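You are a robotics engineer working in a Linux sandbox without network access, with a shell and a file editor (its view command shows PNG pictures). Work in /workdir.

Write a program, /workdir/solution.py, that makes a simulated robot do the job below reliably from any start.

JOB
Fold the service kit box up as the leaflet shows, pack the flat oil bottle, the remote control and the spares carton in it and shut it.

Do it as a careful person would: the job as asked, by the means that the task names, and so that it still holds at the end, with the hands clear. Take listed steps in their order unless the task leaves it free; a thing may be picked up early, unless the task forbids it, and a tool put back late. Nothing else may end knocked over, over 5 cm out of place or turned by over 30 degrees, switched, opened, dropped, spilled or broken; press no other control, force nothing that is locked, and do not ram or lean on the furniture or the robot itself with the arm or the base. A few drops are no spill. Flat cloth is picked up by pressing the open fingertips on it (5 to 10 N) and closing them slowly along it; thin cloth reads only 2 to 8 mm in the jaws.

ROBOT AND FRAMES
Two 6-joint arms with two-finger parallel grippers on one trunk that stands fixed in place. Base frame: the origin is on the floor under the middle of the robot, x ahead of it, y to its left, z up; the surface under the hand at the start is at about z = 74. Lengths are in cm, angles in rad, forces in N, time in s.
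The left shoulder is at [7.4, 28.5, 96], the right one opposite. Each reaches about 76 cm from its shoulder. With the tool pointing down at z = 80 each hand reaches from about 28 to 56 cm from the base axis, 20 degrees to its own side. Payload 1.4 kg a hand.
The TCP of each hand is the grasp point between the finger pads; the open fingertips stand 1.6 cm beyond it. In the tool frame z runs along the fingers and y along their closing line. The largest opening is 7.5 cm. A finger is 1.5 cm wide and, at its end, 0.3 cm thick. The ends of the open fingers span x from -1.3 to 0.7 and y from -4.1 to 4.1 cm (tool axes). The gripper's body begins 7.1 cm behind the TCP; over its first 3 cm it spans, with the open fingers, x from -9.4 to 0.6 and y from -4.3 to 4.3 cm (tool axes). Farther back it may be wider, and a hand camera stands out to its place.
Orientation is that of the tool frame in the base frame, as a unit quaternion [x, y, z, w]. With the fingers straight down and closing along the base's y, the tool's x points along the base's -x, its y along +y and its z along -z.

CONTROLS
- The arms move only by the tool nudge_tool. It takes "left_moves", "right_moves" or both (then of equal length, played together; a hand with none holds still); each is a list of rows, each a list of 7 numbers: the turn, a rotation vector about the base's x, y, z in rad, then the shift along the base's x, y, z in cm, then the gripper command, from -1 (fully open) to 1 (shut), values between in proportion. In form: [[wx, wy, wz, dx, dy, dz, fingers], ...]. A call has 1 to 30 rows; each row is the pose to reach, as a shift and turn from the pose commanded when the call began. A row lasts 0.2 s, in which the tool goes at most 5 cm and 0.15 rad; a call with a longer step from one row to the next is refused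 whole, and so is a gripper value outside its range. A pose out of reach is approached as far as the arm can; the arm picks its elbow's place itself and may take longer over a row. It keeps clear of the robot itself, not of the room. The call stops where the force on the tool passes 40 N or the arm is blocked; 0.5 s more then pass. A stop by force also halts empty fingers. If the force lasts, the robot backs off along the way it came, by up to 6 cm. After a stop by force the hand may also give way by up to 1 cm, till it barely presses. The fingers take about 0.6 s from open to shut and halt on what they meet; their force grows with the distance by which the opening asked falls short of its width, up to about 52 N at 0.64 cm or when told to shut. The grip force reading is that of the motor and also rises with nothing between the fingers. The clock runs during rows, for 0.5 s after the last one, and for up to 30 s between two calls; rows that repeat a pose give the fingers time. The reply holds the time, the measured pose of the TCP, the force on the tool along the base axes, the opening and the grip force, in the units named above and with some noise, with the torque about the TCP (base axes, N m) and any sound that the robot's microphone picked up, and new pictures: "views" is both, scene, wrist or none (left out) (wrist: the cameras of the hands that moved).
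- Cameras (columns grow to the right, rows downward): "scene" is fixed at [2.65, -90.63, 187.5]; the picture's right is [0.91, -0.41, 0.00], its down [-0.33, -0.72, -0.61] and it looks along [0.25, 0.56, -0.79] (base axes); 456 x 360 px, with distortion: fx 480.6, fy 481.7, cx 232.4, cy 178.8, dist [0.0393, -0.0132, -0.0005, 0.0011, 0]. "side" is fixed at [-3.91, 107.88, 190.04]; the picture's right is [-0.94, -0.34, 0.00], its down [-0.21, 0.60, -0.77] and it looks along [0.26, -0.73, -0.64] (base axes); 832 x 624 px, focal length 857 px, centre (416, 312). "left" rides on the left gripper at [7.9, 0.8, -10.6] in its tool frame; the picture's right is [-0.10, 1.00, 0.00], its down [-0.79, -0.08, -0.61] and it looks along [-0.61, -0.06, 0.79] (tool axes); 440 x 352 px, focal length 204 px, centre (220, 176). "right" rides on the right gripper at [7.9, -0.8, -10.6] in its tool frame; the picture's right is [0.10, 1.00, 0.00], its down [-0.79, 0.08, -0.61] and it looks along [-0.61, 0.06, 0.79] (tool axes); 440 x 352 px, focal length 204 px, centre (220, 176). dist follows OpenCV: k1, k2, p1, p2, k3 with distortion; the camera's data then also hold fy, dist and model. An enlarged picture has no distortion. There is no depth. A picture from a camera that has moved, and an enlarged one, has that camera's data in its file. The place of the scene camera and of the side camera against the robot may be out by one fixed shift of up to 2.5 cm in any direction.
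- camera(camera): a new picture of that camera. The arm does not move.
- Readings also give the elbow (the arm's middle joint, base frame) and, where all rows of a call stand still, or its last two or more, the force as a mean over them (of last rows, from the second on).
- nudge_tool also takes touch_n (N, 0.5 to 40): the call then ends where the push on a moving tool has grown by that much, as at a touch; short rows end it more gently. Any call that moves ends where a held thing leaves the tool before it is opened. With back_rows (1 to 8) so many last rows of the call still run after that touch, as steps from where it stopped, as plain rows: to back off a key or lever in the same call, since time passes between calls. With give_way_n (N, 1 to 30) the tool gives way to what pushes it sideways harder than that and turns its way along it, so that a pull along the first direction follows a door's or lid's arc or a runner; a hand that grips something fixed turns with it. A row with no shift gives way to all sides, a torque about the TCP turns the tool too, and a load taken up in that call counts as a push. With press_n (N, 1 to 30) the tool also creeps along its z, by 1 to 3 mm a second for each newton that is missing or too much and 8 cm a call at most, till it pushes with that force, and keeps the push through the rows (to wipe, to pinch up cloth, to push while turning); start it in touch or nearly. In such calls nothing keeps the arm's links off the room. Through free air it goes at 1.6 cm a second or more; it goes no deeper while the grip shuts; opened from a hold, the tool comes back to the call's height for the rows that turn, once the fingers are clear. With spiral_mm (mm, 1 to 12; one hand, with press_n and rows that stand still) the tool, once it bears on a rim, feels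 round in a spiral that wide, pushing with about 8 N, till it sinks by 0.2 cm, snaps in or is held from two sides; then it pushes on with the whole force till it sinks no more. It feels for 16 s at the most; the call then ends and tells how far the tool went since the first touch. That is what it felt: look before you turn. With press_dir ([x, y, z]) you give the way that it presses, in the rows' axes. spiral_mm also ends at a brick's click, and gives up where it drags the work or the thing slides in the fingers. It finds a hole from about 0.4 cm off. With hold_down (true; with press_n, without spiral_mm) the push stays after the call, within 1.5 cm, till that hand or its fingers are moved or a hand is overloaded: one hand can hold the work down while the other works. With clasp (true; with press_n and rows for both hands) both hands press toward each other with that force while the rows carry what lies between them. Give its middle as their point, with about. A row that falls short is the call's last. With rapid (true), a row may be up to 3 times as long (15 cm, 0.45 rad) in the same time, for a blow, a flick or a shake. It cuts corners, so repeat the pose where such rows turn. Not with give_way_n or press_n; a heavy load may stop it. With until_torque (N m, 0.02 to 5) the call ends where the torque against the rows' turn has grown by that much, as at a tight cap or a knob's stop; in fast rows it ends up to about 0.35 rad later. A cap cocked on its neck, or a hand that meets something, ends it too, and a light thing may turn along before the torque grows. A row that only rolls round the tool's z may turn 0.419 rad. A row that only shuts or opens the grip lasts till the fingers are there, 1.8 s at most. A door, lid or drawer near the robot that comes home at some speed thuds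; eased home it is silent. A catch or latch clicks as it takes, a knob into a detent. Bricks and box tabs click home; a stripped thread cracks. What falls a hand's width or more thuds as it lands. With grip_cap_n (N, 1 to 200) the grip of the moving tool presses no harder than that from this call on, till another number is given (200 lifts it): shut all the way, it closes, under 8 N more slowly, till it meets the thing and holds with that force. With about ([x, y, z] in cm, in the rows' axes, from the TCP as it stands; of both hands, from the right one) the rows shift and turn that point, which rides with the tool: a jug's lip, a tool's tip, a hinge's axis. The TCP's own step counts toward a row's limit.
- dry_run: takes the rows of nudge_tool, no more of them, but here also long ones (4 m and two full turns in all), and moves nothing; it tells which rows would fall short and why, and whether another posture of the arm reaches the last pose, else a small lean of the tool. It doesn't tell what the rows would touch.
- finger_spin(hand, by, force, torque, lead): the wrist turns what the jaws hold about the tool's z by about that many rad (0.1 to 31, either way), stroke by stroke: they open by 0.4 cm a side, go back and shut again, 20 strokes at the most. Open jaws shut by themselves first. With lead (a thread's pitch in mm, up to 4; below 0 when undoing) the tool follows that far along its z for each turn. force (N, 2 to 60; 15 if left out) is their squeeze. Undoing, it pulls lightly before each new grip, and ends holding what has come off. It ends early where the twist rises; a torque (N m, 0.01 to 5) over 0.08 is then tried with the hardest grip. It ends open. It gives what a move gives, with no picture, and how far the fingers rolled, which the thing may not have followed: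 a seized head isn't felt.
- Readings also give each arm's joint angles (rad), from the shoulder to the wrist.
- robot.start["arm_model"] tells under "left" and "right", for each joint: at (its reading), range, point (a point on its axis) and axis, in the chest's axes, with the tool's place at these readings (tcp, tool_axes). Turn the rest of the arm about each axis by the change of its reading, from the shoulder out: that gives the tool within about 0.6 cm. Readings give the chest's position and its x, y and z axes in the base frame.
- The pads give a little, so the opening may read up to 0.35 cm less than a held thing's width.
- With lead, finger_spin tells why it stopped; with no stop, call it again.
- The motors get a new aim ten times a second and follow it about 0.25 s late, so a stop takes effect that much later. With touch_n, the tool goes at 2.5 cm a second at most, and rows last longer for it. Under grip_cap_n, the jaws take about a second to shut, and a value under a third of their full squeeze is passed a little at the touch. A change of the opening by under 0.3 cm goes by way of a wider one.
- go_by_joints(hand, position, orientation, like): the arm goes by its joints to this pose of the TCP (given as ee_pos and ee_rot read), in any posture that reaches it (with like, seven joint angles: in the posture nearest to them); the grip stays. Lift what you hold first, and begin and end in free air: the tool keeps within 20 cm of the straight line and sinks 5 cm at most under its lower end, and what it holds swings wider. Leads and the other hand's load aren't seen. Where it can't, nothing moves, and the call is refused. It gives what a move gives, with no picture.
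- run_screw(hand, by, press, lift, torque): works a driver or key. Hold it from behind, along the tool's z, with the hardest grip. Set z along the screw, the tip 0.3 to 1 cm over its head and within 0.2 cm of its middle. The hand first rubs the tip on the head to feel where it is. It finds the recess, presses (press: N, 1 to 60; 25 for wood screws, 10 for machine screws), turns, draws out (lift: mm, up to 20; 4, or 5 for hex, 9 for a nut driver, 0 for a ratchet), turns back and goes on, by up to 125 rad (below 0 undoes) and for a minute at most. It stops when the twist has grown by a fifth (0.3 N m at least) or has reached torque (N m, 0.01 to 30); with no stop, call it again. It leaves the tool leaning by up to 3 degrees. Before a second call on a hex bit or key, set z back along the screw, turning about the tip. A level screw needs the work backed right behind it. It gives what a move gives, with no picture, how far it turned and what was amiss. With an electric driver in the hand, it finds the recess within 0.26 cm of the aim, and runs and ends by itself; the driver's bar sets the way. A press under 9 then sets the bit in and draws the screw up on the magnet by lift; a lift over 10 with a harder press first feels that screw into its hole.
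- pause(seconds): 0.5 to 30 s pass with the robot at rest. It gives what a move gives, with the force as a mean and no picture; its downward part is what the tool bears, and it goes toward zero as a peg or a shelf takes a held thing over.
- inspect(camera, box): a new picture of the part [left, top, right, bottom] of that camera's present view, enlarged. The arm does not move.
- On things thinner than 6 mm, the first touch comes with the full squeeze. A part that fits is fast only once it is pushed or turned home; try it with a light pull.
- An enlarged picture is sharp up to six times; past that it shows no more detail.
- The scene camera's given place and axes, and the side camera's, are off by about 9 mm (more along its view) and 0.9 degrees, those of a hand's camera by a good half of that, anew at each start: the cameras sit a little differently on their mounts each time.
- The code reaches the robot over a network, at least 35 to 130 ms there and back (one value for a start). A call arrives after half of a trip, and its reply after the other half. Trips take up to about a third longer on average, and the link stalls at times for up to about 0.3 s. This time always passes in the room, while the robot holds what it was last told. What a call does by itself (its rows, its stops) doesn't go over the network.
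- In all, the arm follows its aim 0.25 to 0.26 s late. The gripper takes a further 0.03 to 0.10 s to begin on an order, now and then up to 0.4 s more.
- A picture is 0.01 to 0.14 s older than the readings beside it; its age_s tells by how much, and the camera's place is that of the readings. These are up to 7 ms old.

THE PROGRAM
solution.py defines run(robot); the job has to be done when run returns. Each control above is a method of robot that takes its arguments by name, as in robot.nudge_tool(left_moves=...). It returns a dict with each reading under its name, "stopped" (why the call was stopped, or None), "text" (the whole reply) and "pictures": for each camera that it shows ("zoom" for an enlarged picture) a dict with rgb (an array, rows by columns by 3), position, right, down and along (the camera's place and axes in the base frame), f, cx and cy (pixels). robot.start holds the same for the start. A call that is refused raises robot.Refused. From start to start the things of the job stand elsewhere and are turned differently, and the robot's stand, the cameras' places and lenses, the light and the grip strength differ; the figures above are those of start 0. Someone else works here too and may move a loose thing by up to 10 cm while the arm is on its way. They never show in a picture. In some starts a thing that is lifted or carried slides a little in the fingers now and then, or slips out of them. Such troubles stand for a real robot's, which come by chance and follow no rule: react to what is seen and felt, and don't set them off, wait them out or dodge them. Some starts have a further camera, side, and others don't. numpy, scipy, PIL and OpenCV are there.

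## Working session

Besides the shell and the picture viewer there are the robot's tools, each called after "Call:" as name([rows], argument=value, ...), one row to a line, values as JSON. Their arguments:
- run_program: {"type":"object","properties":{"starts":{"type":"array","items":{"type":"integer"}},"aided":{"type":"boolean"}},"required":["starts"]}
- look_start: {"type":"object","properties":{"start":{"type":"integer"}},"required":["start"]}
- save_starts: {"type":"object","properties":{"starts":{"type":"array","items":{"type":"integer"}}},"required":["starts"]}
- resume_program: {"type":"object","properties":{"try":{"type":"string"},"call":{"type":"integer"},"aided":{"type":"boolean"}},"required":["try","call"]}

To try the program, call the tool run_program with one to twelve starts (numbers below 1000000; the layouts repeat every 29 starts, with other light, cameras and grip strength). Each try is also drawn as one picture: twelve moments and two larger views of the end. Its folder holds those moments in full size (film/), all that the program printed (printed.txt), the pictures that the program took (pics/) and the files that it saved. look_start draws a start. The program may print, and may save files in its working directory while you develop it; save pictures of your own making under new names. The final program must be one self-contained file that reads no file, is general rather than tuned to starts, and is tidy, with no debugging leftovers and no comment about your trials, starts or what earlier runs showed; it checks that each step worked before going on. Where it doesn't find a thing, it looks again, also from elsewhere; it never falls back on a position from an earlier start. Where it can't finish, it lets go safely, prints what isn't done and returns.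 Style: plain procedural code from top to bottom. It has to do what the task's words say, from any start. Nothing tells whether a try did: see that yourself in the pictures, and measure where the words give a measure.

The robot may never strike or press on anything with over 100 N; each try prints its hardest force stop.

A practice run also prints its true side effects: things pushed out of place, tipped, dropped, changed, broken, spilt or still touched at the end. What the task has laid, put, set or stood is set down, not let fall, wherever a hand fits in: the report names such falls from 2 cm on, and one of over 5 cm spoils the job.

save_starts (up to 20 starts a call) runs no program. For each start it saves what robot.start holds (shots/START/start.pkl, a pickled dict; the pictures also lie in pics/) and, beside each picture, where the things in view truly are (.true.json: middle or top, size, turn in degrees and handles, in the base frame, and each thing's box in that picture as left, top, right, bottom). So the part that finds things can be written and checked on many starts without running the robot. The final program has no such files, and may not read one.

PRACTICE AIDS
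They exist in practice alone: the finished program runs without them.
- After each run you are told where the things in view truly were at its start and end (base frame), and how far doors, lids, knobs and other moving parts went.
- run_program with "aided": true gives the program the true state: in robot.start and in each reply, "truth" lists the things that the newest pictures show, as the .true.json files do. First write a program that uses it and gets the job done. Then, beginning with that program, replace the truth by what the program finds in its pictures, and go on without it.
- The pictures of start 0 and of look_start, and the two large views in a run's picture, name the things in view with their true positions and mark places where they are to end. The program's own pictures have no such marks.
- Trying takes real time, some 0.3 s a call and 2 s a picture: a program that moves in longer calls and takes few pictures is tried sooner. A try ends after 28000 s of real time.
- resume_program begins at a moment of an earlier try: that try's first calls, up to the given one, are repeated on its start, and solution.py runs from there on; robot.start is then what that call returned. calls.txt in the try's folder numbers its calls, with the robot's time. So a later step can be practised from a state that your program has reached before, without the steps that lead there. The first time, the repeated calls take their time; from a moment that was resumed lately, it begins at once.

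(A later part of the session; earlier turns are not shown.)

```bash
cd /workdir; cat dev/p3_setup.py
```

```text
# ---------------------------------------------------------------- getting about

def by_joints(hand, goal, via=5, start=None):
    """Goals along the joint-space line from the present goal."""
    start = start or S['goal'][hand]
    ends = [solve_arm(hand, g['p'] - TIP * g['R'][:, 2], g['R'])[0] for g in (start, {**start, **goal})]
    way = []
    for share in np.linspace(0, 1, via + 1)[1:]:
        p, R = chain(hand, ends[0] + share * (ends[1] - ends[0]))[:2]
        way.append({**goal, 'p': p + TIP * R[:, 2], 'R': R})
    return way


def outward(hand, p):
    """Level direction from the shoulder to a point."""
    return unit((p - SHOULDER[hand]) * vec(1, 1, 0))


def natural(hand, p, lean=0.0, roll=0.0, swing=0.0):
    """Fingers down at p, leaning away from the shoulder and to its left, rolled about their axis."""
    out = outward(hand, p)
    left = cross(Z, out)
    return turn(left, -lean) @ turn(out, swing) @ tool_axes(-Z, left) @ turn(Z, roll)


def rest(hand):
    p = SHOULDER[hand] + vec(24, 2 if hand == 'left' else -2, -2)
    return {'p': p, 'R': natural(hand, p), 'f': np.zeros(3)}


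def room(hand, goal):
    return solve_arm(hand, goal['p'] - TIP * goal['R'][:, 2], goal['R'])[1]


def viewpoint(hand, target, roll, swing, height):
    """A goal from which the hand's camera has the target a little above the fingertips in its picture."""
    best = None
    for lean in np.arange(-0.3, 0.71, 0.1):
        p = target + height * Z
        for _ in range(3):
            R = natural(hand, p, lean, roll, swing)
            eye, sight = R @ vec(7.9, 0, -12.2), R @ vec(-0.45, 0, 0.89)
            p = target + sight * (height + eye[2]) / sight[2] - eye
        goal = {'p': p, 'R': R, 'w': OPEN}
        score = min(room(hand, goal), 0.2) * 5 - abs(lean) * 0.3
        if best is None or score > best[0]:
            best = score, goal
    return best[1]


def survey():
    """Both hands look at the flat blank from several postures."""
    views = []
    for hand in HANDS:
        move(step=4, **{OTHER[hand]: by_joints(OTHER[hand], rest(OTHER[hand]))})
        for roll, swing, height, y in ((0, 0, 18, 7), (1.2, 0.25, 11, 2), (0.2, -0.35, 9, 10), (-1.2, -0.1, 14, 7), (-0.4, 0.35, 9, 0)):
            goal = viewpoint(hand, on_box(0, y), roll, swing, height)
            if room(hand, goal) > 0.03:
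                reply = move(step=4, views='wrist', **{hand: by_joints(hand, goal)})
                views.append(take_view(hand, reply['pictures'][hand]))
    agree = calibrate(views)
    for hand in HANDS:
        S['goal'][hand]['p'], S['goal'][hand]['R'] = hand_pose(hand)
    return agree


# Corners of the gripper's body and of the camera, and balls round them, from the fingertips in tool axes.
HULL = np.array([(x, y, z) for x in (-9.4, 0.6) for y in (-4.3, 4.3) for z in (-8.7, -14)]
                + [(x, y, z) for x in (6, 10) for y in (-3, 3) for z in (-11.5, -15)])
BODY = np.array([(-2, 2, -10.5, 3), (-2, -2, -10.5, 3), (-7, 2, -10.5, 3), (-7, -2, -10.5, 3), (-4.8, 0, -14, 5.8),
                 (3, 0, -13, 1.5), (8.3, 0, -12.7, 2.5)])
FINGER = np.array([(0, 0.1, -0.3, 0.5), (-0.3, 0.2, -1.5, 0.8), (-1.3, 0.2, -1.8, 0.6), (-0.3, 0.3, -3, 0.8), (-1.4, 0.3, -3, 0.7),
                   (-2.5, 0.3, -3.2, 0.7), (-0.6, 0.7, -5, 1.1), (-2.3, 0.7, -5, 1), (-3.9, 0.7, -5, 1), (-1, 1.2, -7, 1.5),
                   (-3.5, 1.2, -7, 1.5), (-5.7, 1.2, -7, 1.5), (-7.9, 1.2, -7.3, 1.4)])


def arm_balls(hand, goal, commanded=False):
    """Middles and radii of balls that hold the arm at a goal, or at the command that gives the goal's force."""
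    q = solve_arm(hand, goal['p'] - TIP * goal['R'][:, 2], goal['R'])[0]
    p, R, at, _ = chain(hand, q + torques(hand, q, goal) / STIFF if commanded else q)
    arm = [at[4]] + [at[3] + share * (at[2] - at[3]) for share in (0, 0.25, 0.5, 0.75, 1)]
    finger = FINGER + vec(0, goal['w'] / 2, 0, 0)
    tool = np.vstack([BODY, finger, finger * vec(1, -1, 1, 1)])
    return np.vstack([p + (tool[:, :3] + TIP * Z) @ R.T, arm]), np.r_[tool[:, 3], 6.8, [6] * 5]


def card_balls(*changes):
    """Small balls all over those parts of the card that stand up, now and with the given angles changed."""
    points = [np.full((1, 3), 999.0)]
    for change in ({},) + changes:
        for name, (R, t) in panel_frames(with_angles(change)).items():
            low, high = np.min(PANELS[name][3], 0), np.max(PANELS[name][3], 0)
            grid = np.meshgrid(*[np.linspace(a, b, int(b - a) + 2) for a, b in zip(low, high)], [0])
            points.append(np.reshape(grid, (3, -1)).T @ R.T + t)
    points = np.vstack(points)
    points = points[points[:, 2] > S['est']['table'][0] + 1.5]
    return points, np.full(len(points), 0.3)


def gap(a, b):
    return (cdist(a[0], b[0]) - a[1][:, None] - b[1]).min()


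def away_from(balls, point):
    """The balls apart from those level with a point or below it that lie close by."""
    keep = (np.linalg.norm(balls[0] - point, axis=1) > 6) | (balls[0][:, 2] > point[2] + 0.3)
    return balls[0][keep], balls[1][keep]


def swept(hand, goals):
    balls = [arm_balls(hand, goal) for goal in goals] + [arm_balls(hand, goal, True) for goal in goals if np.any(goal['f'])]
    return tuple(map(np.concatenate, zip(*balls)))


def margin(hand, goal):
    """Room to the joint limits, the bench, the leaflet and the robot's own stand; above 0 the goal can be used."""
    q, left = solve_arm(hand, goal['p'] - TIP * goal['R'][:, 2], goal['R'])
    if left < 0.03:
        return left - 0.03
    p, _, at, _ = chain(hand, q)
    if np.any(goal['f']):
        aim = q + torques(hand, q, goal) / STIFF
        left = min(left, (aim - LOW).min(), (HIGH - aim).min(), (12 - np.linalg.norm(chain(hand, aim)[0] - p)) / 10)
    hull = goal['p'] + HULL @ goal['R'].T
    points, radius = np.vstack([hull, at[3:5]]), np.r_[np.full(len(hull), 1.5), 5.5, 5.5]
    stand = np.maximum.reduce([points[:, 0] - 15, points[:, 2] - 89.3, np.abs(points[:, 1]) - 42]) - radius
    heights = hull[:, 2] - S['est']['table'][0]
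    leaflet = np.interp(hull[:, 1], MAP_Y, S['far']) + 0.35 * heights - hull[:, 0] - 1.5
    return min(left - 0.03, stand.min() / 20, (heights.min() - 1) / 20, leaflet.min() / 10)


def ranked(hand, way, options, cost):
    """The options whose way(hand, *option) the hand can follow, as (merit, option, goals), best first."""
    found = []
    for option in itertools.product(*options):
        goals, least = way(hand, *option), 0.2
        for goal in goals:
            least = min(least, margin(hand, goal))
            if least < 0:
                break
        else:
            found.append((least - cost(hand, *option), option, goals))
    return sorted(found, key=lambda f: -f[0])


def choose(way, options, cost, hands=HANDS):
    """The hand and the options that suit a way best and keep its body off the card."""
    card = card_balls()
    found = [(*f, hand) for hand in hands for f in ranked(hand, way, options, cost)]
    for _, option, goals, hand in sorted(found, key=lambda f: -f[0]):
        if all(gap(arm_balls(hand, goal), away_from(card, goal['p'])) > 0 for goal in goals):
            return hand, option
    raise Trouble('no hand can reach the work')


def aim(tip, R, w=0.0, finger=0, f=(0, 0, 0)):
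    """The goal that puts one fingertip (1 or -1; 0 for their middle) at tip."""
    return {'p': tip - finger * w / 2 * R[:, 1], 'R': R, 'w': w, 'e': finger * w / 2, 'f': vec(*f)}


def above(hand, goal, height):
    """A goal raised, and leant outward as far as the arm needs for that."""
    p = goal['p'] + height * Z
    tries = [{**goal, 'p': p, 'R': turn(cross(outward(hand, p), Z), lean) @ goal['R'], 'f': np.zeros(3)}
             for lean in np.arange(0, 0.5, 0.06)]
    return next((g for g in tries if room(hand, g) > 0.04), tries[0])


def choose_pair(way, options, cost, spots, force, *changes):
    """A hand and options for the work, and the goal with which the other hand holds the card down meanwhile.
    spots lists (price, point) where it may do so."""
    def holding(hand, spot, lean, roll, swing):
        return [aim(spots[spot][1], natural(hand, spots[spot][1], lean, roll, swing), f=-force * Z)]

    best, card = (-np.inf, None), card_balls(*changes)
    spots = [spot for spot in spots if spot[1][0] > S['edge'] + 2]
    for hand in HANDS:
        works = ranked(hand, way, options, cost)[:40]
        holds = works and ranked(OTHER[hand], holding,
                                 (range(len(spots)), (-0.15, 0.05, 0.25, 0.45, 0.7), np.arange(-1.6, 1.7, 0.8), (-0.5, -0.25, 0, 0.25, 0.5)),
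                                 lambda hand, spot, lean, roll, swing: spots[spot][0] + 0.4 * (lean ** 2 + swing ** 2))
        holds = [(h[0], h[2][0], arm_balls(OTHER[hand], h[2][0])) for h in holds]
        holds = [h for h in holds if gap(h[2], away_from(card, h[1]['p'])) > 1]
        for merit, option, goals in works:
            busy = swept(hand, goals + [above(hand, goals[0], 7), above(hand, goals[-1], 7)])
            for worth, hold, still in holds:
                if merit + worth <= best[0]:
                    break
                free = gap(busy, still)
                if free > 2.5 and merit + worth + min(free - 5, 0) / 30 > best[0]:
                    best = merit + worth + min(free - 5, 0) / 30, (hand, option, hold)
    if best[1] is None:
        raise Trouble('the two hands cannot reach the work together')
    return best[1]


def joints_of(hand, goal):
    return solve_arm(hand, goal['p'] - TIP * goal['R'][:, 2], goal['R'])[0]


def route(hand, now, goal, other):
    """The best of a few ways through free air, and how clear it keeps of the other arm's balls."""
    a, b, home = joints_of(hand, now), joints_of(hand, goal), joints_of(hand, rest(hand))
    floor = min(now['p'][2], goal['p'][2]) - 1
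    mix = lambda q, r, joints: np.where(np.isin(np.arange(6), joints), r, q)
    best = None
    for stops in ([], [mix(a, b, [5])], [mix(b, a, [5])], [mix(home, a, [5]), mix(home, b, [5])],
                  [mix(a, home, [1, 2, 3]), mix(b, home, [1, 2, 3])], [mix(a, home, [0]), mix(b, home, [0])]):
        way = []
        for q, r in zip([a] + stops, stops + [b]):
            for share in np.linspace(0, 1, 2 + int(np.abs((r - q) * vec(7, 7, 6, 4, 4, 3)).max()))[1:]:
                p, R = chain(hand, q + share * (r - q))[:2]
                way.append(above(hand, {**goal, 'p': p + TIP * R[:, 2], 'R': R}, max(floor - (p + TIP * R[:, 2])[2], 0)))
        way[-1] = goal
        clear = gap(swept(hand, way), other) - 9 * (min(margin(hand, g) for g in way) < -0.03)
        if best is None or clear > best[0] + 0.1:
            best = clear, way
        if clear > 1.5:
            break
    return best


def over_card(hand, way):
    """The goals, raised where the card stands high near them."""
    card, raised = card_balls()[0], []
    for goal in way:
        top = card[np.linalg.norm(card[:, :2] - goal['p'][:2], axis=1) < 9, 2].max(initial=0)
        raised.append(above(hand, goal, max(top + 2.2 - goal['p'][2], 0)))
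    return raised


def fly(ways, views=None):
    """Lead the hands along their ways through free air, and over whatever card stands up."""
    ways = {hand: over_card(hand, [S['goal'][hand]] + way) + way[-1:] for hand, way in ways.items()}
    for hand, way in ways.items():
        ways[hand] = [b for a, b in zip([S['goal'][hand]] + way, way) if np.linalg.norm(a['R'] - b['R']) + np.linalg.norm(a['p'] - b['p']) > 0.05] or way[-1:]
    reply = move(step=4.5, views=views, **ways)
    for hand, way in ways.items():
        if 'held thing' in (reply['stopped'] or '') and S.get('carrying'):
            raise Trouble('what the %s hand held has slipped out' % hand)
        if reply['stopped'] or np.linalg.norm(miss(hand)) > 1.5:
            say('fly', hand, miss(hand))
            resume_from_readings(hand)
            reply = move(views=views, **{hand: [above(hand, S['goal'][hand], 2), way[-1]]})
            if reply['stopped'] or np.linalg.norm(miss(hand)) > 1.5:
                resume_from_readings(hand)
                raise Trouble('the %s hand did not get through' % hand)
    return reply


def travel(hand, goal, views=None):
    """Through free air to a goal, clear of the other arm."""
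    now = {**S['goal'][hand], 'f': np.zeros(3)}
    clear, way = route(hand, now, {**now, **goal}, arm_balls(OTHER[hand], S['goal'][OTHER[hand]]))
    if clear < 0: say('route', hand, clear)
    return fly({hand: way}, views)


def withdraw():
    """The hands go back to their resting places together, keeping their rolls.
    After a stop their commands are known only roughly, so they are set anew there."""
    ways = {}
    for hand in HANDS:
        p, R = chain(hand, np.r_[joints_of(hand, rest(hand))[:5], joints_of(hand, S['goal'][hand])[5]])[:2]
        if np.linalg.norm(p + TIP * R[:, 2] - S['goal'][hand]['p']) > 1:
            ways[hand] = by_joints(hand, {'p': p + TIP * R[:, 2], 'R': R, 'f': np.zeros(3)})
    if ways:
        fly(ways)
    if S.pop('astray', False):
        for hand in HANDS:
            p, R = S['cmd'][hand]
            call('go_by_joints', hand=hand, position=p.tolist(), orientation=Rotation.from_matrix(R).as_quat().tolist(),
                 like=list(S['reply'][hand + '_joint angles']))
            S['trim'][hand] = np.zeros(6)


def back_off(hand, length):
    """Let the force go and draw the hand back along its fingers."""
    goal = S['goal'][hand]
    move(**{hand: [{'f': np.zeros(3)}, above(hand, {**goal, 'p': goal['p'] - length * goal['R'][:, 2]}, 0)]})


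def release():
    """After a mishap: stop pushing, set down what is held, let go and lift both hands."""
    for hand in HANDS:
        p, R = hand_pose(hand)
        width = S['reply'][hand + '_grip_width']
        move(**{hand: {'p': p, 'R': R, 'f': np.zeros(3)}})
        if S.get('carrying') == hand and width > 1.5:
            move(step=1, touch_n=8, **{hand: above(hand, S['goal'][hand], S['est']['table'][0] + 0.5 - p[2])})
        move(still=2, grip_cap_n=200, **{hand: {'w': min(width + 1.5, OPEN) if width > 0.1 else 0}})
    S['carrying'] = None
    for hand in sorted(HANDS, key=lambda hand: -S['goal'][hand]['p'][2]):
        low = S['est']['table'][0] + 13 - S['goal'][hand]['p'][2]
        if low > 0:
            move(**{hand: above(hand, S['goal'][hand], low)})


def fingertip(hand):
    """Where the fingertip that does the work is."""
    p, R = hand_pose(hand)
    return p + S['goal'][hand]['e'] * R[:, 1]


def lacking(hand):
    """How far the working fingertip is short of its goal, and the force that would make that up in free air."""
    goal = S['goal'][hand]
    short = goal['p'] + goal['e'] * goal['R'][:, 1] - fingertip(hand)
    lever = np.column_stack([torques(hand, S['want'][hand], {**goal, 'f': d}) for d in np.eye(3)])
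    return short, np.linalg.solve(100 * lever.T @ (lever / STIFF[:, None]), short)


def capped(v, most):
    return v * min(1, most / (np.linalg.norm(v) + 1e-9))


def push(hand, goals, most=14, gain=0.6):
    """Along the goals one by one, adding to their forces what the fingertip turns out to need."""
    more = np.zeros(3)
    for goal in goals:
        if move(step=0.7, views=V, **{hand: {**goal, 'f': capped(goal['f'] + more, most)}})['stopped']:
            raise Trouble('the %s hand was stopped while pushing' % hand)
        short, force = lacking(hand)
        trace(hand)
        if np.linalg.norm(short) > 3.5:
            move(**{hand: {'f': np.zeros(3)}})
            raise Trouble('the %s hand lost its touch' % hand)
        more = S['goal'][hand]['f'] - goal['f'] + gain * force


def take_hold(hand, hold):
    travel(hand, above(hand, hold, 7))
    move(still=2, **{hand: [above(hand, hold, 0.5), above(hand, hold, 0.2), hold]})
    if np.linalg.norm(miss(hand)) > 1.6:
        raise Trouble('the %s hand did not come down on the card' % hand)


def let_go(hand):
    move(**{hand: [{'f': np.zeros(3)}, above(hand, S['goal'][hand], 7)]})


def spots_at(xs, ys, best=(0, 0), price=0.01):
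    """Places on the card to hold it down at, dearer the farther they lie from the best one."""
    return [(price * np.hypot(x - best[0], y - best[1]), on_box(x, y, CARD)) for x in xs for y in ys]


# ---------------------------------------------------------------- looking

def wrist_views(reply):
    return [take_view(hand, pic) for hand, pic in reply['pictures'].items() if hand in HANDS]


def scene_view():
    """The scene camera's picture of the box, enlarged."""
    scene = S['scene']
    corners = np.array([on_box(x, y, z) for x in (-17, 17) for y in (-20, 34) for z in (0, 8)])
    pixels = np.clip(project(scene, camera_pose(scene, S['est']), corners), 0, scene['rgb'].shape[1::-1])
    if np.ptp(pixels, axis=0).min() < 30:
        return []
    box = [int(v) for v in (*pixels.min(0), *pixels.max(0))]
    return [take_view('scene', call('inspect', camera='scene', box=box)['pictures']['zoom'])]


def look_around(stations):
    """Both hands look over the bench from stations (x, y to the hand's own side, lean, turn outward)."""
    views = []
    for x, y, lean, swing in stations:
        ways = {}
        for hand, sign in zip(HANDS, (1, -1)):
            R = turn(Z, sign * swing) @ turn(Y, -lean) @ tool_axes(-Z, Y)
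            ways[hand] = by_joints(hand, {'p': vec(x, sign * y, S['est']['table'][0] + 27), 'R': R, 'w': 0.0})
        views += wrist_views(fly(ways, 'wrist'))
    return views


def observe(name=None):
    """The hands look along the box from its two ends, and the estimates follow what they see."""
    withdraw()
    views, ways = scene_view(), {}
    for end, y in ((-1, -18), (1, 32)):
        def way(hand, back, lean):
            R = tool_axes(box_dir(0, -0.3 * end, -1) + lean * X, box_dir(end, 0))
            return over_card(hand, [{'p': on_box(0, y, 22) - back * X, 'R': R, 'w': 0.0, 'f': np.zeros(3)}])

        hand = 'left' if box_dir(0, end)[1] > 0 else 'right'
        found = ranked(hand, way, ((0, 5, 10, 15), (0, 0.25, 0.5)), lambda hand, back, lean: 0.05 * back + lean)
        if found:
            ways[hand] = by_joints(hand, found[0][2][0])
    views += wrist_views(fly(ways, 'wrist')) if ways else []
    S['views'] = views
    track(views, name)


def until(done, name, step, *args, tries=4):
    """Do a step, look at what came of it, and go on till it has worked. name is the panel that it bends."""
    for attempt in range(tries + 1):
        if done():
            return
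        if attempt == tries:
            raise Trouble('%s did not work' % ' '.join([step.__name__.replace('_', ' ')] + [a for a in args if isinstance(a, str)]))
        try:
            step(*args)
        except Trouble as why:
            print('Trying again:', why)
            say('TROUBLE', why)
            release()
        observe(name)
```

```bash
cd /workdir; cat dev/p4_fold.py
```

```text
# ---------------------------------------------------------------- sliding the box

def passage(target, share):
    """The estimates with the box part of the way to a target (x, y, turn); it turns first."""
    now = S['est']['box']
    return {**S['est'], 'box': now + (target - now) * vec(share, share, min(1.5 * share, 1))}


def crease(name):
    """A point of a panel's crease, its axis, the way the unfolded panel lies from it, and the inner normal there."""
    parent, point, axis, _ = PANELS[name]
    R, t = panel_frames(S['est'])[parent]
    return t + R @ vec(*point, 0), R @ axis, R @ cross(Z, axis), R[:, 2]


def askew(axis, out, tilt, lean, finger):
    """Fingers down across a crease: tilted over it, leaning along it, the given finger on the outside."""
    return turn(axis, tilt) @ turn(out, lean) @ tool_axes(-Z, finger * out)


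def slide(target):
    """One hand presses on the base and the other on the lid, and they slide the card to the target."""
    change = target - S['est']['box']
    steps = 2 + int((np.linalg.norm(change[:2]) + 25 * abs(change[2])) / 3)

    def way(hand, x, y, lean, swing):
        places = [origin + axes @ vec(x, y, CARD) for origin, axes in (box_frame(passage(target, k / steps)) for k in range(steps + 1))]
        goals = [aim(p, natural(hand, p, lean, 0, swing), f=-8 * Z) for p in places]
        for a, b in zip(goals, goals[1:]):
            b['f'] = b['f'] + capped(20 * (b['p'] - a['p']), 4)
        return goals

    ways = {}
    for hand, sign in zip(HANDS, (1, -1)):
        y = 21 if sign * box_dir(0, 1)[1] > 0 else -2
        xs = [x for x in (-7, -4, 0, 4, 7) if on_box(x, y)[0] > S['edge'] + 3]
        option = choose(way, (xs, (y,), (0, 0.2, 0.4, 0.6), (-0.25, 0, 0.25)),
                        lambda hand, x, y, lean, swing: 0.01 * abs(x) + 0.3 * lean ** 2 + 0.1 * abs(swing + 0.25 * sign), (hand,))[1]
        ways[hand] = way(hand, *option)
        say('slide', hand, option)
    withdraw()
    fly({hand: by_joints(hand, above(hand, ways[hand][0], 7)) for hand in HANDS})
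    move(still=2, **{hand: [above(hand, way[0], 0.5), above(hand, way[0], 0.2), way[0]] for hand, way in ways.items()})
    if max(np.linalg.norm(miss(hand)) for hand in HANDS) > 1.6:
        raise Trouble('the hands did not come down on the card')
    more = {hand: np.zeros(3) for hand in HANDS}
    for k in [*range(1, steps + 1), steps, steps, steps]:
        move(step=0.8, **{hand: {**way[k], 'f': way[k]['f'] + more[hand]} for hand, way in ways.items()}); trace('left'); trace('right')
        for hand in HANDS:
            more[hand] = capped(more[hand] - capped(0.9 * miss(hand) * vec(1, 1, 0), 2), 5)
        if k == steps and max(np.linalg.norm(miss(hand)[:2]) for hand in HANDS) < 0.5:
            break
    move(**{hand: [{'f': np.zeros(3)}, above(hand, way[-1], 7)] for hand, way in ways.items()})
    S['est']['box'] = target.copy()


def drag(target):
    """A hand takes one of the upright side walls and draws the box to the target."""
    def pose(hand, name, place, lean, finger, share, w=0.0):
        origin, axes = box_frame(passage(target, share))
        _, point, axis, _ = PANELS[name]
        return aim(origin + axes @ vec(point[0], place, 2.2), axes @ askew(axis, cross(Z, axis), 0, lean, finger), w)

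    hand, option = choose(lambda hand, *o: [pose(hand, *o, share) for share in (0, 0.5, 1)],
                          (upright_sides(), (-3, 0), np.arange(-0.6, 0.61, 0.15), (1, -1)),
                          lambda hand, name, place, lean, finger: 0.01 * abs(place) + 0.2 * lean ** 2)
    say('drag', hand, option)
    withdraw()
    start = pose(hand, *option, 0, 4.6)
    travel(hand, above(hand, start, 6))
    move(**{hand: start})
    move(still=4, grip_cap_n=30, **{hand: {'w': 0}})
    move(step=1.5, **{hand: [pose(hand, *option, share) for share in np.linspace(0.1, 1, 10)]}); trace(hand)
    settle(hand)
    move(still=2, grip_cap_n=200, **{hand: {'w': 3.4}})
    move(**{hand: above(hand, S['goal'][hand], 6)})
    S['est']['box'] = target.copy()


def upright_sides():
    return [name for name in ('side+', 'side-') if 68 < angle(name) < 105]


def bring(name=None):
    """Have the box at the work place; for a panel on the robot's side, with its crease over the bench."""
    target = S['place'].copy()
    inward = 9 if name is None else 12.2 if crease(name)[2][0] < -0.5 else 7
    target[0] = max(target[0], S['edge'] + inward)
    until(lambda: (np.abs(S['est']['box'] - target) < (1.2, 2.2, 0.09)).all(), None, drag if upright_sides() else slide, target)


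# ---------------------------------------------------------------- folding

LENGTH = {'side': 4.82, 'wing': 4.05, 'flap': 3.92, 'inner': 4.64, 'front': 10.1}
# Force (N) at the free edge under which a crease gives way.
YIELD = {'side': 4.7, 'wing': 5.2, 'flap': 7, 'inner': 5.5, 'front': 3}
# Points on the shut fingers, from their tips in tool axes.
SHUT = np.array([(x, side * np.interp(h, (0, 3, 7), (0.25, 0.7, 2.3)), -h) for h in np.arange(0, 7, 0.25)
                 for x in np.linspace(0.5, -0.5 - 0.87 * h, 5) for side in (1, -1)])
POSTURES = ((-0.15, 0.05, 0.25, 0.45, 0.65), np.arange(-1.8, 1.9, 0.3), (-0.5, -0.25, 0, 0.25, 0.5))


def springs_back(bent):
    """The angle at which a crease comes to rest after it was bent so far."""
    return 0.63 * (bent - 12)


def raised(name):
    """The angle by which a panel's free edge stands up, as seen from its crease."""
    if name != 'front':
        return angle(name)
    R, t = panel_frames(S['est'])['inner']
    at, _, out, up = crease('front')
    edge = t + R @ vec(0, -18.3, 0) - at
    return np.arctan2(edge @ up, edge @ out) / DEG


def break_crease(name, places):
    """One fingertip holds the flat card down inside the crease. The other finger grips the panel's cut edge,
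    which sticks to it and comes up as the hand tilts over."""
    at, axis, out, up = crease(name)
    length, need = LENGTH[name.strip('+-')], YIELD[name.strip('+-')]
    inside = 6.7 - length

    def pose(place, lean, finger, tilt, w, press=0.0, share=1.0):
        tip = at + place * box_dir(*np.abs(PANELS[name][2])) - inside * out + CARD / 2 * up
        goal = aim(tip, askew(axis, out, tilt * DEG, lean, finger), w + 0.6, -finger, -press * (Z + 0.07 * out))
        return {**goal, 'w': w, 'e': share * goal['e']}

    def span(tilt):
        lift = max(0.1 + inside * np.sin(tilt * DEG), 0)
        return np.sqrt(length ** 2 - lift ** 2) + inside * np.cos(tilt * DEG)

    hand, (*option, press, top) = choose(
        lambda hand, *o: [pose(*o[:3], -3, 6.5, o[3]), pose(*o[:3], o[4], 5.5, o[3])],
        (places, np.arange(-0.2, 0.21, 0.05), (1, -1), (23, 20, 17), (30, 21)),
        lambda hand, place, lean, finger, press, top: 0.01 * abs(place - np.mean(places)) + 10 * lean ** 2 - 0.03 * press - 0.005 * top)
    say('break', name, hand, option, press, top, VAR)
    withdraw()
    start, shut = pose(*option, -3, 7.4), span(top) - 0.9
    travel(hand, above(hand, start, 6))
    move(**{hand: above(hand, start, 0.7)})
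    settle(hand)
    move(step=0.4, **{hand: [start, pose(*option, -3, 7.4, press, 0.8)]}); trace(hand)
    if miss(hand)[2] < -1.2:
        raise Trouble('there is nothing under the card there')
    if VAR[0]:
        move(still=4, grip_cap_n=8, **{hand: {**pose(*option, -3, 6.4, press, 0.8), 'w': shut}})
        move(still=2, **{hand: {**pose(*option, -4.5, 6.4, press, 0.3), 'w': shut}})
        move(still=2, grip_cap_n=VAR[1] * need, **{hand: {**pose(*option, -3, 6.4, press, 0.9), 'w': shut}}); trace(hand)
    else:
        move(still=6, grip_cap_n=VAR[1] * need, **{hand: {**pose(*option, -3, 6.4, press, 0.7), 'w': shut}}); trace(hand)
    off = np.clip(S['reply'][hand + '_grip_width'] + 0.1 - span(0), -1, 0.3)
    move(**{hand: [{**pose(*option, tilt, span(tilt) + off, press), 'w': shut} for tilt in np.arange(0, top + 1, 3)]}); trace(hand)
    call('pause', seconds=2)
    move(step=0.7, **{hand: [pose(*option, top, OPEN, 10), pose(*option, 10, OPEN)]})
    move(grip_cap_n=200, **{hand: above(hand, pose(*option, 10, OPEN), 7)}, views=LAST); trace(hand)
    expect({'top': 10} if name == 'inner' else {name: 16})


def push_over(name, places, spots, force, upto):
    """The other hand holds the card down while a finger gets under a panel's raised edge and takes it over."""
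    at, axis, out, up = crease(name)
    length, need = LENGTH[name.strip('+-')], YIELD[name.strip('+-')]
    begin, felt = raised(name), np.zeros(3)
    need *= 1 if begin < 40 else 0.4
    lap = np.clip(length * np.sin(begin * DEG) - 0.2, 0.5, 1.4)

    def pose(place, tilt, lean, finger, a, off=0.0):
        ray, normal = turn(axis, a * DEG) @ out, turn(axis, a * DEG) @ up
        if a < 90:
            tip = length * ray - CARD / 2 * normal - np.interp(a, (45, 80), (lap, 1.4)) * up + off * out
            f = need * np.clip((a - begin) / max(begin + 5, 14), 0, 1) * normal - np.interp(a, (30, 60, 90), (7.5, 3.5, 0)) * ray
        else:
            tip, f = (length - 1.4) * ray - (CARD / 2 + off) * normal, need * (1.2 if 'side' in name else 1.45) * normal
        return aim(at + place * box_dir(*np.abs(PANELS[name][2])) + tip + felt, askew(axis, out, tilt, lean, finger),
                   6.5, finger, f * (off == 0))

    hand, option, hold = choose_pair(
        lambda hand, *o: [pose(*o, begin, 0.9), pose(*o, max(begin, 35)), pose(*o, 90), pose(*o, upto)],
        (places, (-0.06, -0.13, -0.2), np.arange(-0.6, 0.61, 0.15), (1, -1)),
        lambda hand, place, tilt, lean, finger: 0.015 * abs(place - np.mean(places)) + 0.5 * lean ** 2 + 0.3 * tilt,
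        spots, force, {name: 90}, {name: upto})
    say('push', name, hand, option, 'hold', held(hold))
    withdraw()
    take_hold(OTHER[hand], hold); trace(OTHER[hand])
    felt += S['felt'].get((name, hand), 0)
    start = pose(*option, begin, 1)
    travel(hand, above(hand, start, 7))
    move(**{hand: above(hand, start, 0.6)})
    settle(hand)
    if begin < 40:
        if begin < 20:
            floor = {**start, 'p': vec(*start['p'][:2], on_box(0, 0)[2] + start['p'][2] - (start['p'] + start['e'] * start['R'][:, 1])[2])}
            move(step=0.4, still=2, **{hand: {**floor, 'f': -3 * Z}}); trace(hand)
            felt[2] = np.clip(miss(hand)[2], 0, 0.6)
        edge = pose(*option, begin)
        move(step=0.35, still=2, views=V, **{hand: [pose(*option, begin, 1), {**edge, 'f': -2 * out}, {'f': -5 * out}]}); trace(hand)
        if begin < 28:
            felt += np.clip(miss(hand) @ out, -1, 0.8) * out
            S['felt'][name, hand] = felt
        move(step=0.5, views=V, **{hand: [pose(*option, begin + more) for more in (6, 14, 24)]}); trace(hand)
    else:
        move(**{hand: start})
    last = 136 if 'side' in name else upto
    steps = [a for a in (35, 52, 68, 84, 100, 114, 126, 136, 145) if begin + (30 if begin < 40 else 5) < a < last - 3]
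    push(hand, [pose(*option, a) for a in steps + [last, last]])
    for a, harder in ((140, 8), (144, 11), (upto, 13)) if upto > last else ():
        goal = pose(*option, a)
        move(step=0.5, still=3, views=V, **{hand: {**goal, 'f': harder * unit(goal['f'])}}); trace(hand)
        if np.linalg.norm(miss(hand)) > 3:
            raise Trouble('the %s hand lost its touch' % hand)
        if miss(hand) @ unit(goal['f']) > 0.8:
            break
    if upto > 100:
        call('pause', seconds=12); trace(OTHER[hand])
    back = np.linspace(upto, 0.55 * upto, 4)[1:]
    move(step=1, views=LAST, **{hand: [pose(*option, a, 0.1) for a in back] + [above(hand, pose(*option, back[-1] - 10, 1), 6)]}); trace(hand)
    let_go(OTHER[hand])
    expect({name: springs_back(upto)})


def fold_panel(name):
    """One step toward a folded panel: off the bench if it lies flat, and else over."""
    bring(name if name[-1] in '+-' else None)
    sign = 1 if '+' in name else -1
    places = {'side': (-5, -2.5, 0, 2.5, 5), 'wing': (19, 21, 23, 25), 'flap': (-3, 0, 3), 'front': (-2, 0, 2)}[name.strip('+-')]
    if LENGTH[name.strip('+-')] * np.sin(min(raised(name), 90) * DEG) < 0.5:
        break_crease('inner' if name == 'front' else name, places)
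    elif 'side' in name:
        push_over(name, places, spots_at(-sign * vec(0, 2, 4, 5.5), (-3, 0, 3)), 22, 148)
    elif 'wing' in name:
        push_over(name, (22, 25), spots_at(sign * vec(-4, -1, 2), (14.5, 17), (2 * sign, 18), 0.02), 17, 153)
    elif name == 'flap':
        push_over(name, (-4, 0, 4), spots_at((-5, 0, 5), (19, 21), (0, 22)), 19, 92)
    else:
        push_over(name, places, spots_at((-3, 0, 3), (-1, 1, 3, 5)), 22, 92)


def turn_ear(name):
    """The shut fingers go round the corner and take the ear in with them."""
    bring()
    sx, sy = (1 if '+' in name else -1), (1 if 'rear' in name else -1)
    begin, upto = angle(name), 152
    steps = [a for a in (8, 22, 38, 58, 78, 100, 120, 138) if begin < a < upto] + [upto, upto]
    frames = {a: panel_frames(with_angles({name: a}))[name] for a in (begin, 8, 22, 38, 58, 80, 90, 100, 120, *steps)}

    def touch(R, a):
        """The fingertips' place on the blank, and from there to the point of the fingers that meets the ear."""
        share = np.clip(a / 70, 0, 1)
        place = vec(sx * (11.3 + 1.7 * share), sy * (13.1 - 1.4 * share), 0)
        points = SHUT @ R.T @ frames[a][0]
        points = points[(np.abs(place + points)[:, :2] < (14.85, 13.8)).all(1)]
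        return place, points[points[:, 2].argmax()]

    def pose(hand, lean, roll, swing, a, off=0.0, force=0.0):
        R, (axes, origin) = natural(hand, on_box(sx * 10, sy * 9), lean, roll, swing), frames[a]
        place, lead = touch(R, a)
        return aim(origin + axes @ (place - (CARD / 2 + lead[2] + off) * Z), R, f=force * axes[:, 2])

    def cost(hand, lean, roll, swing):
        R = natural(hand, on_box(sx * 10, sy * 9), lean, roll, swing)
        high = max(abs(sum(touch(R, a))[0]) - 10.15 for a in (8, 22, 38))
        return 0.15 * (lean ** 2 + swing ** 2) + 0.3 * max(high - 2.3, 0) + 0.08 * touch(R, upto)[1][2]

    hand, option, hold = choose_pair(
        lambda hand, *o: [pose(hand, *o, begin, 1.2), pose(hand, *o, 58 if begin < 58 else 100), pose(hand, *o, upto)],
        POSTURES, cost, spots_at(-sx * vec(-4, 0, 4), -sy * vec(-2, 2, 6), price=0.005), 20)
    say('ear', name, hand, option, 'hold', held(hold))
    withdraw()
    take_hold(OTHER[hand], hold)
    start = pose(hand, *option, begin, 1.2)
    travel(hand, above(hand, start, 6))
    move(**{hand: start})
    push(hand, [pose(hand, *option, a, 0, 1.5) for a in steps], most=6)
    call('pause', seconds=6)
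    move(step=1, views=LAST, **{hand: [pose(hand, *option, a, 0.1) for a in (120, 90, 80)] + [above(hand, pose(hand, *option, 80), 6)]}); trace(hand)
    let_go(OTHER[hand])
    expect({name: springs_back(upto)})


def stand_up(name):
    """One fingertip holds the base down while the other finger presses a side wall upright."""
    bring(name)
    at, axis, out, up = crease(name)

    def pose(place, tilt, lean, finger, w, force=0):
        R = askew(axis, out, tilt, lean, finger)
        return aim(at + place * box_dir(0, 1) - 1.5 * out + CARD / 2 * up, R, w, -finger, -force * Z)

    hand, option = choose(lambda hand, *o: [pose(*o, 4.5, 10), above(hand, pose(*o, 4.5), 7)],
                          ((-2, 0, 2), (0.03, 0.1, 0.2, 0.3), np.arange(-0.6, 0.61, 0.15), (1, -1)),
                          lambda hand, place, tilt, lean, finger: 0.01 * abs(place) + 0.4 * lean ** 2 + 0.3 * tilt)
    say('stand', name, hand, option)
    withdraw()
    travel(hand, above(hand, pose(*option, 5), 8))
    move(**{hand: [pose(*option, 5), pose(*option, 5, 10)]}); trace(hand)
    shut = 1.5 * np.cos(option[1]) - 4.7 * np.sin(option[1]) - 0.2
    move(step=0.5, still=4, grip_cap_n=4, **{hand: pose(*option, max(shut, 0.5), 10)}); trace(hand)
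    move(step=0.7, grip_cap_n=200, **{hand: [pose(*option, 4.5, 10), pose(*option, 4.5)]})
    move(views=LAST, **{hand: above(hand, pose(*option, 4.5), 8)}); trace(hand)
    expect({name: 88})


def roll_front():
    """One finger raises the front wall and takes the inner wall over the ears; then both squeeze it home."""
    bring()
    axis, out = box_dir(-1, 0), box_dir(0, -1)
    now = vec(angle('front'), angle('top'), angle('inner'))

    def pose(place, lean, finger, angles, tilt, f, off=0.0):
        angles = np.maximum(angles, now * vec(0, 1, 1))
        R, t = panel_frames(with_angles(dict(zip(('front', 'top', 'inner'), angles))))['inner']
        tip = t + R @ vec(place, np.interp(sum(angles), (100, 150), (-16.0, -17.0)), -CARD / 2) + off * out
        w = np.interp(sum(angles), (80, 110), (2, 5.5))
        if sum(angles) > 190:
            w = (on_box(0, -8.3) - tip) @ out / np.cos(tilt * DEG)
        return aim(tip, askew(axis, out, tilt * DEG, lean, finger), w, -finger, box_dir(0, *f))

    def straddle(place, lean, finger, y, z, tilt, w, f):
        return aim(on_box(place, y, z), askew(axis, out, tilt * DEG, lean, finger), w, -finger, box_dir(0, *f))

    def way(hand, *o):
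        if now[1] + now[2] < 70:
            goals = [pose(*o, now, -25, (0, 0), 3.3), pose(*o, now, -25, (0, 0)),
                     pose(*o, (70, now[1] + 4, now[2] + 4), -22, (1.5, 0)), pose(*o, (87, now[1] + 9, now[2] + 9), -15, (3, -1)),
                     pose(*o, (90, 28, 16), -15, (4, -4)), pose(*o, (90, 52, 20), -15, (3, -6.5))]
        else:
            goals = [straddle(*o, y, 6.3, -25, 7, (f, 0)) for y, f in ((-8.5, 0), (-5, 1.5), (-2.1, 3))]
        return goals + [pose(*o, (90, 72, 22), -15, (2.5, -8)), pose(*o, (90, 90, 26), -15, (2.5, -8)),
                        pose(*o, (90, 95, 38), -12, (3, -8)), pose(*o, (90, 95, 55), -6, (3, -6))]

    def squeeze(*o):
        return [straddle(*o, y, z, 8, w, (2, -3)) for y, z, w in ((-5.5, 2.3, 3.4), (-6.1, 2, 2.1), (-6.7, 1.9, 1.4), (-7.3, 1.9, 0.68))]

    hand, option, hold = choose_pair(lambda hand, *o: way(hand, *o)[::2] + squeeze(*o)[::3],
                                     ((-1.5, 0, 1.5), np.arange(-0.45, 0.46, 0.15), (1, -1)),
                                     lambda hand, place, lean, finger: 0.01 * abs(place) + 0.5 * lean ** 2,
                                     spots_at((-3, 0, 3), (1, 3, 5, 7)), 22)
    say('roll', hand, option, 'hold', held(hold))
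    goals = way(hand, *option)
    withdraw()
    take_hold(OTHER[hand], hold); trace(OTHER[hand])
    travel(hand, above(hand, goals[0], 5))
    move(views=V, **{hand: goals[0]}); trace(hand)
    push(hand, goals[1:], gain=0.4)
    heard = ''
    for goal in squeeze(*option):
        heard += move(step=0.5, still=3, views=V, **{hand: goal})['text']; trace(hand)
    for stroke in range(3):
        if stroke and 'heard: click' not in heard:
            move(still=2, **{hand: {**straddle(*option, -7, 2, 8, 1.6, (1, 0))}})
            move(step=0.7, **{hand: straddle(*option, -7, 3, 8, 1.6, (1, 0))}); trace(hand)
        for cap, down in ((9, 3), (12, 10), (16, 16), (20, 22), (12, 22)):
            if 'heard: click' not in heard:
                heard += move(step=0.5, still=4, grip_cap_n=cap, views=V, **{hand: {'w': 0, 'f': box_dir(0, 1, -down)}})['text']; trace(hand)
    move(still=2, grip_cap_n=200, **{hand: {'w': 3, 'f': np.zeros(3)}})
    move(views=LAST, **{hand: above(hand, S['goal'][hand], 9)}); trace(hand)
    let_go(OTHER[hand])
    expect({'front': 90, 'top': 80, 'inner': 99})


def raise_back():
    """One hand takes the flap and lifts the lid and the back wall by it."""
    bring()
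    begin = max(angle('back'), 0)
    frames = {a: panel_frames(with_angles({'back': max(a, begin)}))['flap'] for a in range(0, 91, 10)}

    def pose(hand, place, lean, finger, first, top, a, w=0.0, force=0.0):
        axes, origin = frames[a]
        tilt = max(first, angle('flap') - 90 + a)
        return aim(origin + axes @ vec(place, 29.4, 0), askew(box_dir(1, 0), box_dir(0, 1), tilt * DEG, lean, finger), w,
                   f=force * turn(box_dir(1, 0), a * DEG) @ box_dir(0, 0.5, 1))

    hand, option, hold = choose_pair(
        lambda hand, *o: [pose(hand, *o, a) for a in (0, o[-1], 30)],
        ((-4, 0, 4), np.arange(-0.6, 0.61, 0.15), (1, -1), (-30, -22), (60, 70, 80, 90)),
        lambda hand, place, lean, finger, first, top: 0.005 * abs(place) + 0.3 * lean ** 2 + 0.003 * (first - top),
        spots_at((-4, 0, 4), (-3, 0)), 16)
    say('raise', hand, option, 'hold', held(hold))
    withdraw()
    take_hold(OTHER[hand], hold)
    start, top = pose(hand, *option, 0, 4), option[-1]
    start['p'] = start['p'] + box_dir(0, 0.5, 0.6)
    travel(hand, {**start, 'p': start['p'] - 6 * start['R'][:, 2]})
    move(**{hand: start}); trace(hand)
    move(still=5, grip_cap_n=25, **{hand: pose(hand, *option, 0)}); trace(hand)
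    move(step=1.2, **{hand: [pose(hand, *option, a, 0, 1.5) for a in range(10, top + 1, 10)]}); trace(hand)
    call('pause', seconds=8)
    move(step=1.2, **{hand: [pose(hand, *option, a) for a in range(top - 10, top // 2 - 5, -10)]}); trace(hand)
    move(still=2, grip_cap_n=200, **{hand: {'w': 4}})
    away = S['goal'][hand]['p'] - 5 * S['goal'][hand]['R'][:, 2]
    move(views=LAST, **{hand: [{'p': away}, {'p': away + 3 * Z}]}); trace(hand)
    let_go(OTHER[hand])
    expect({'back': 0.3 * top})
```

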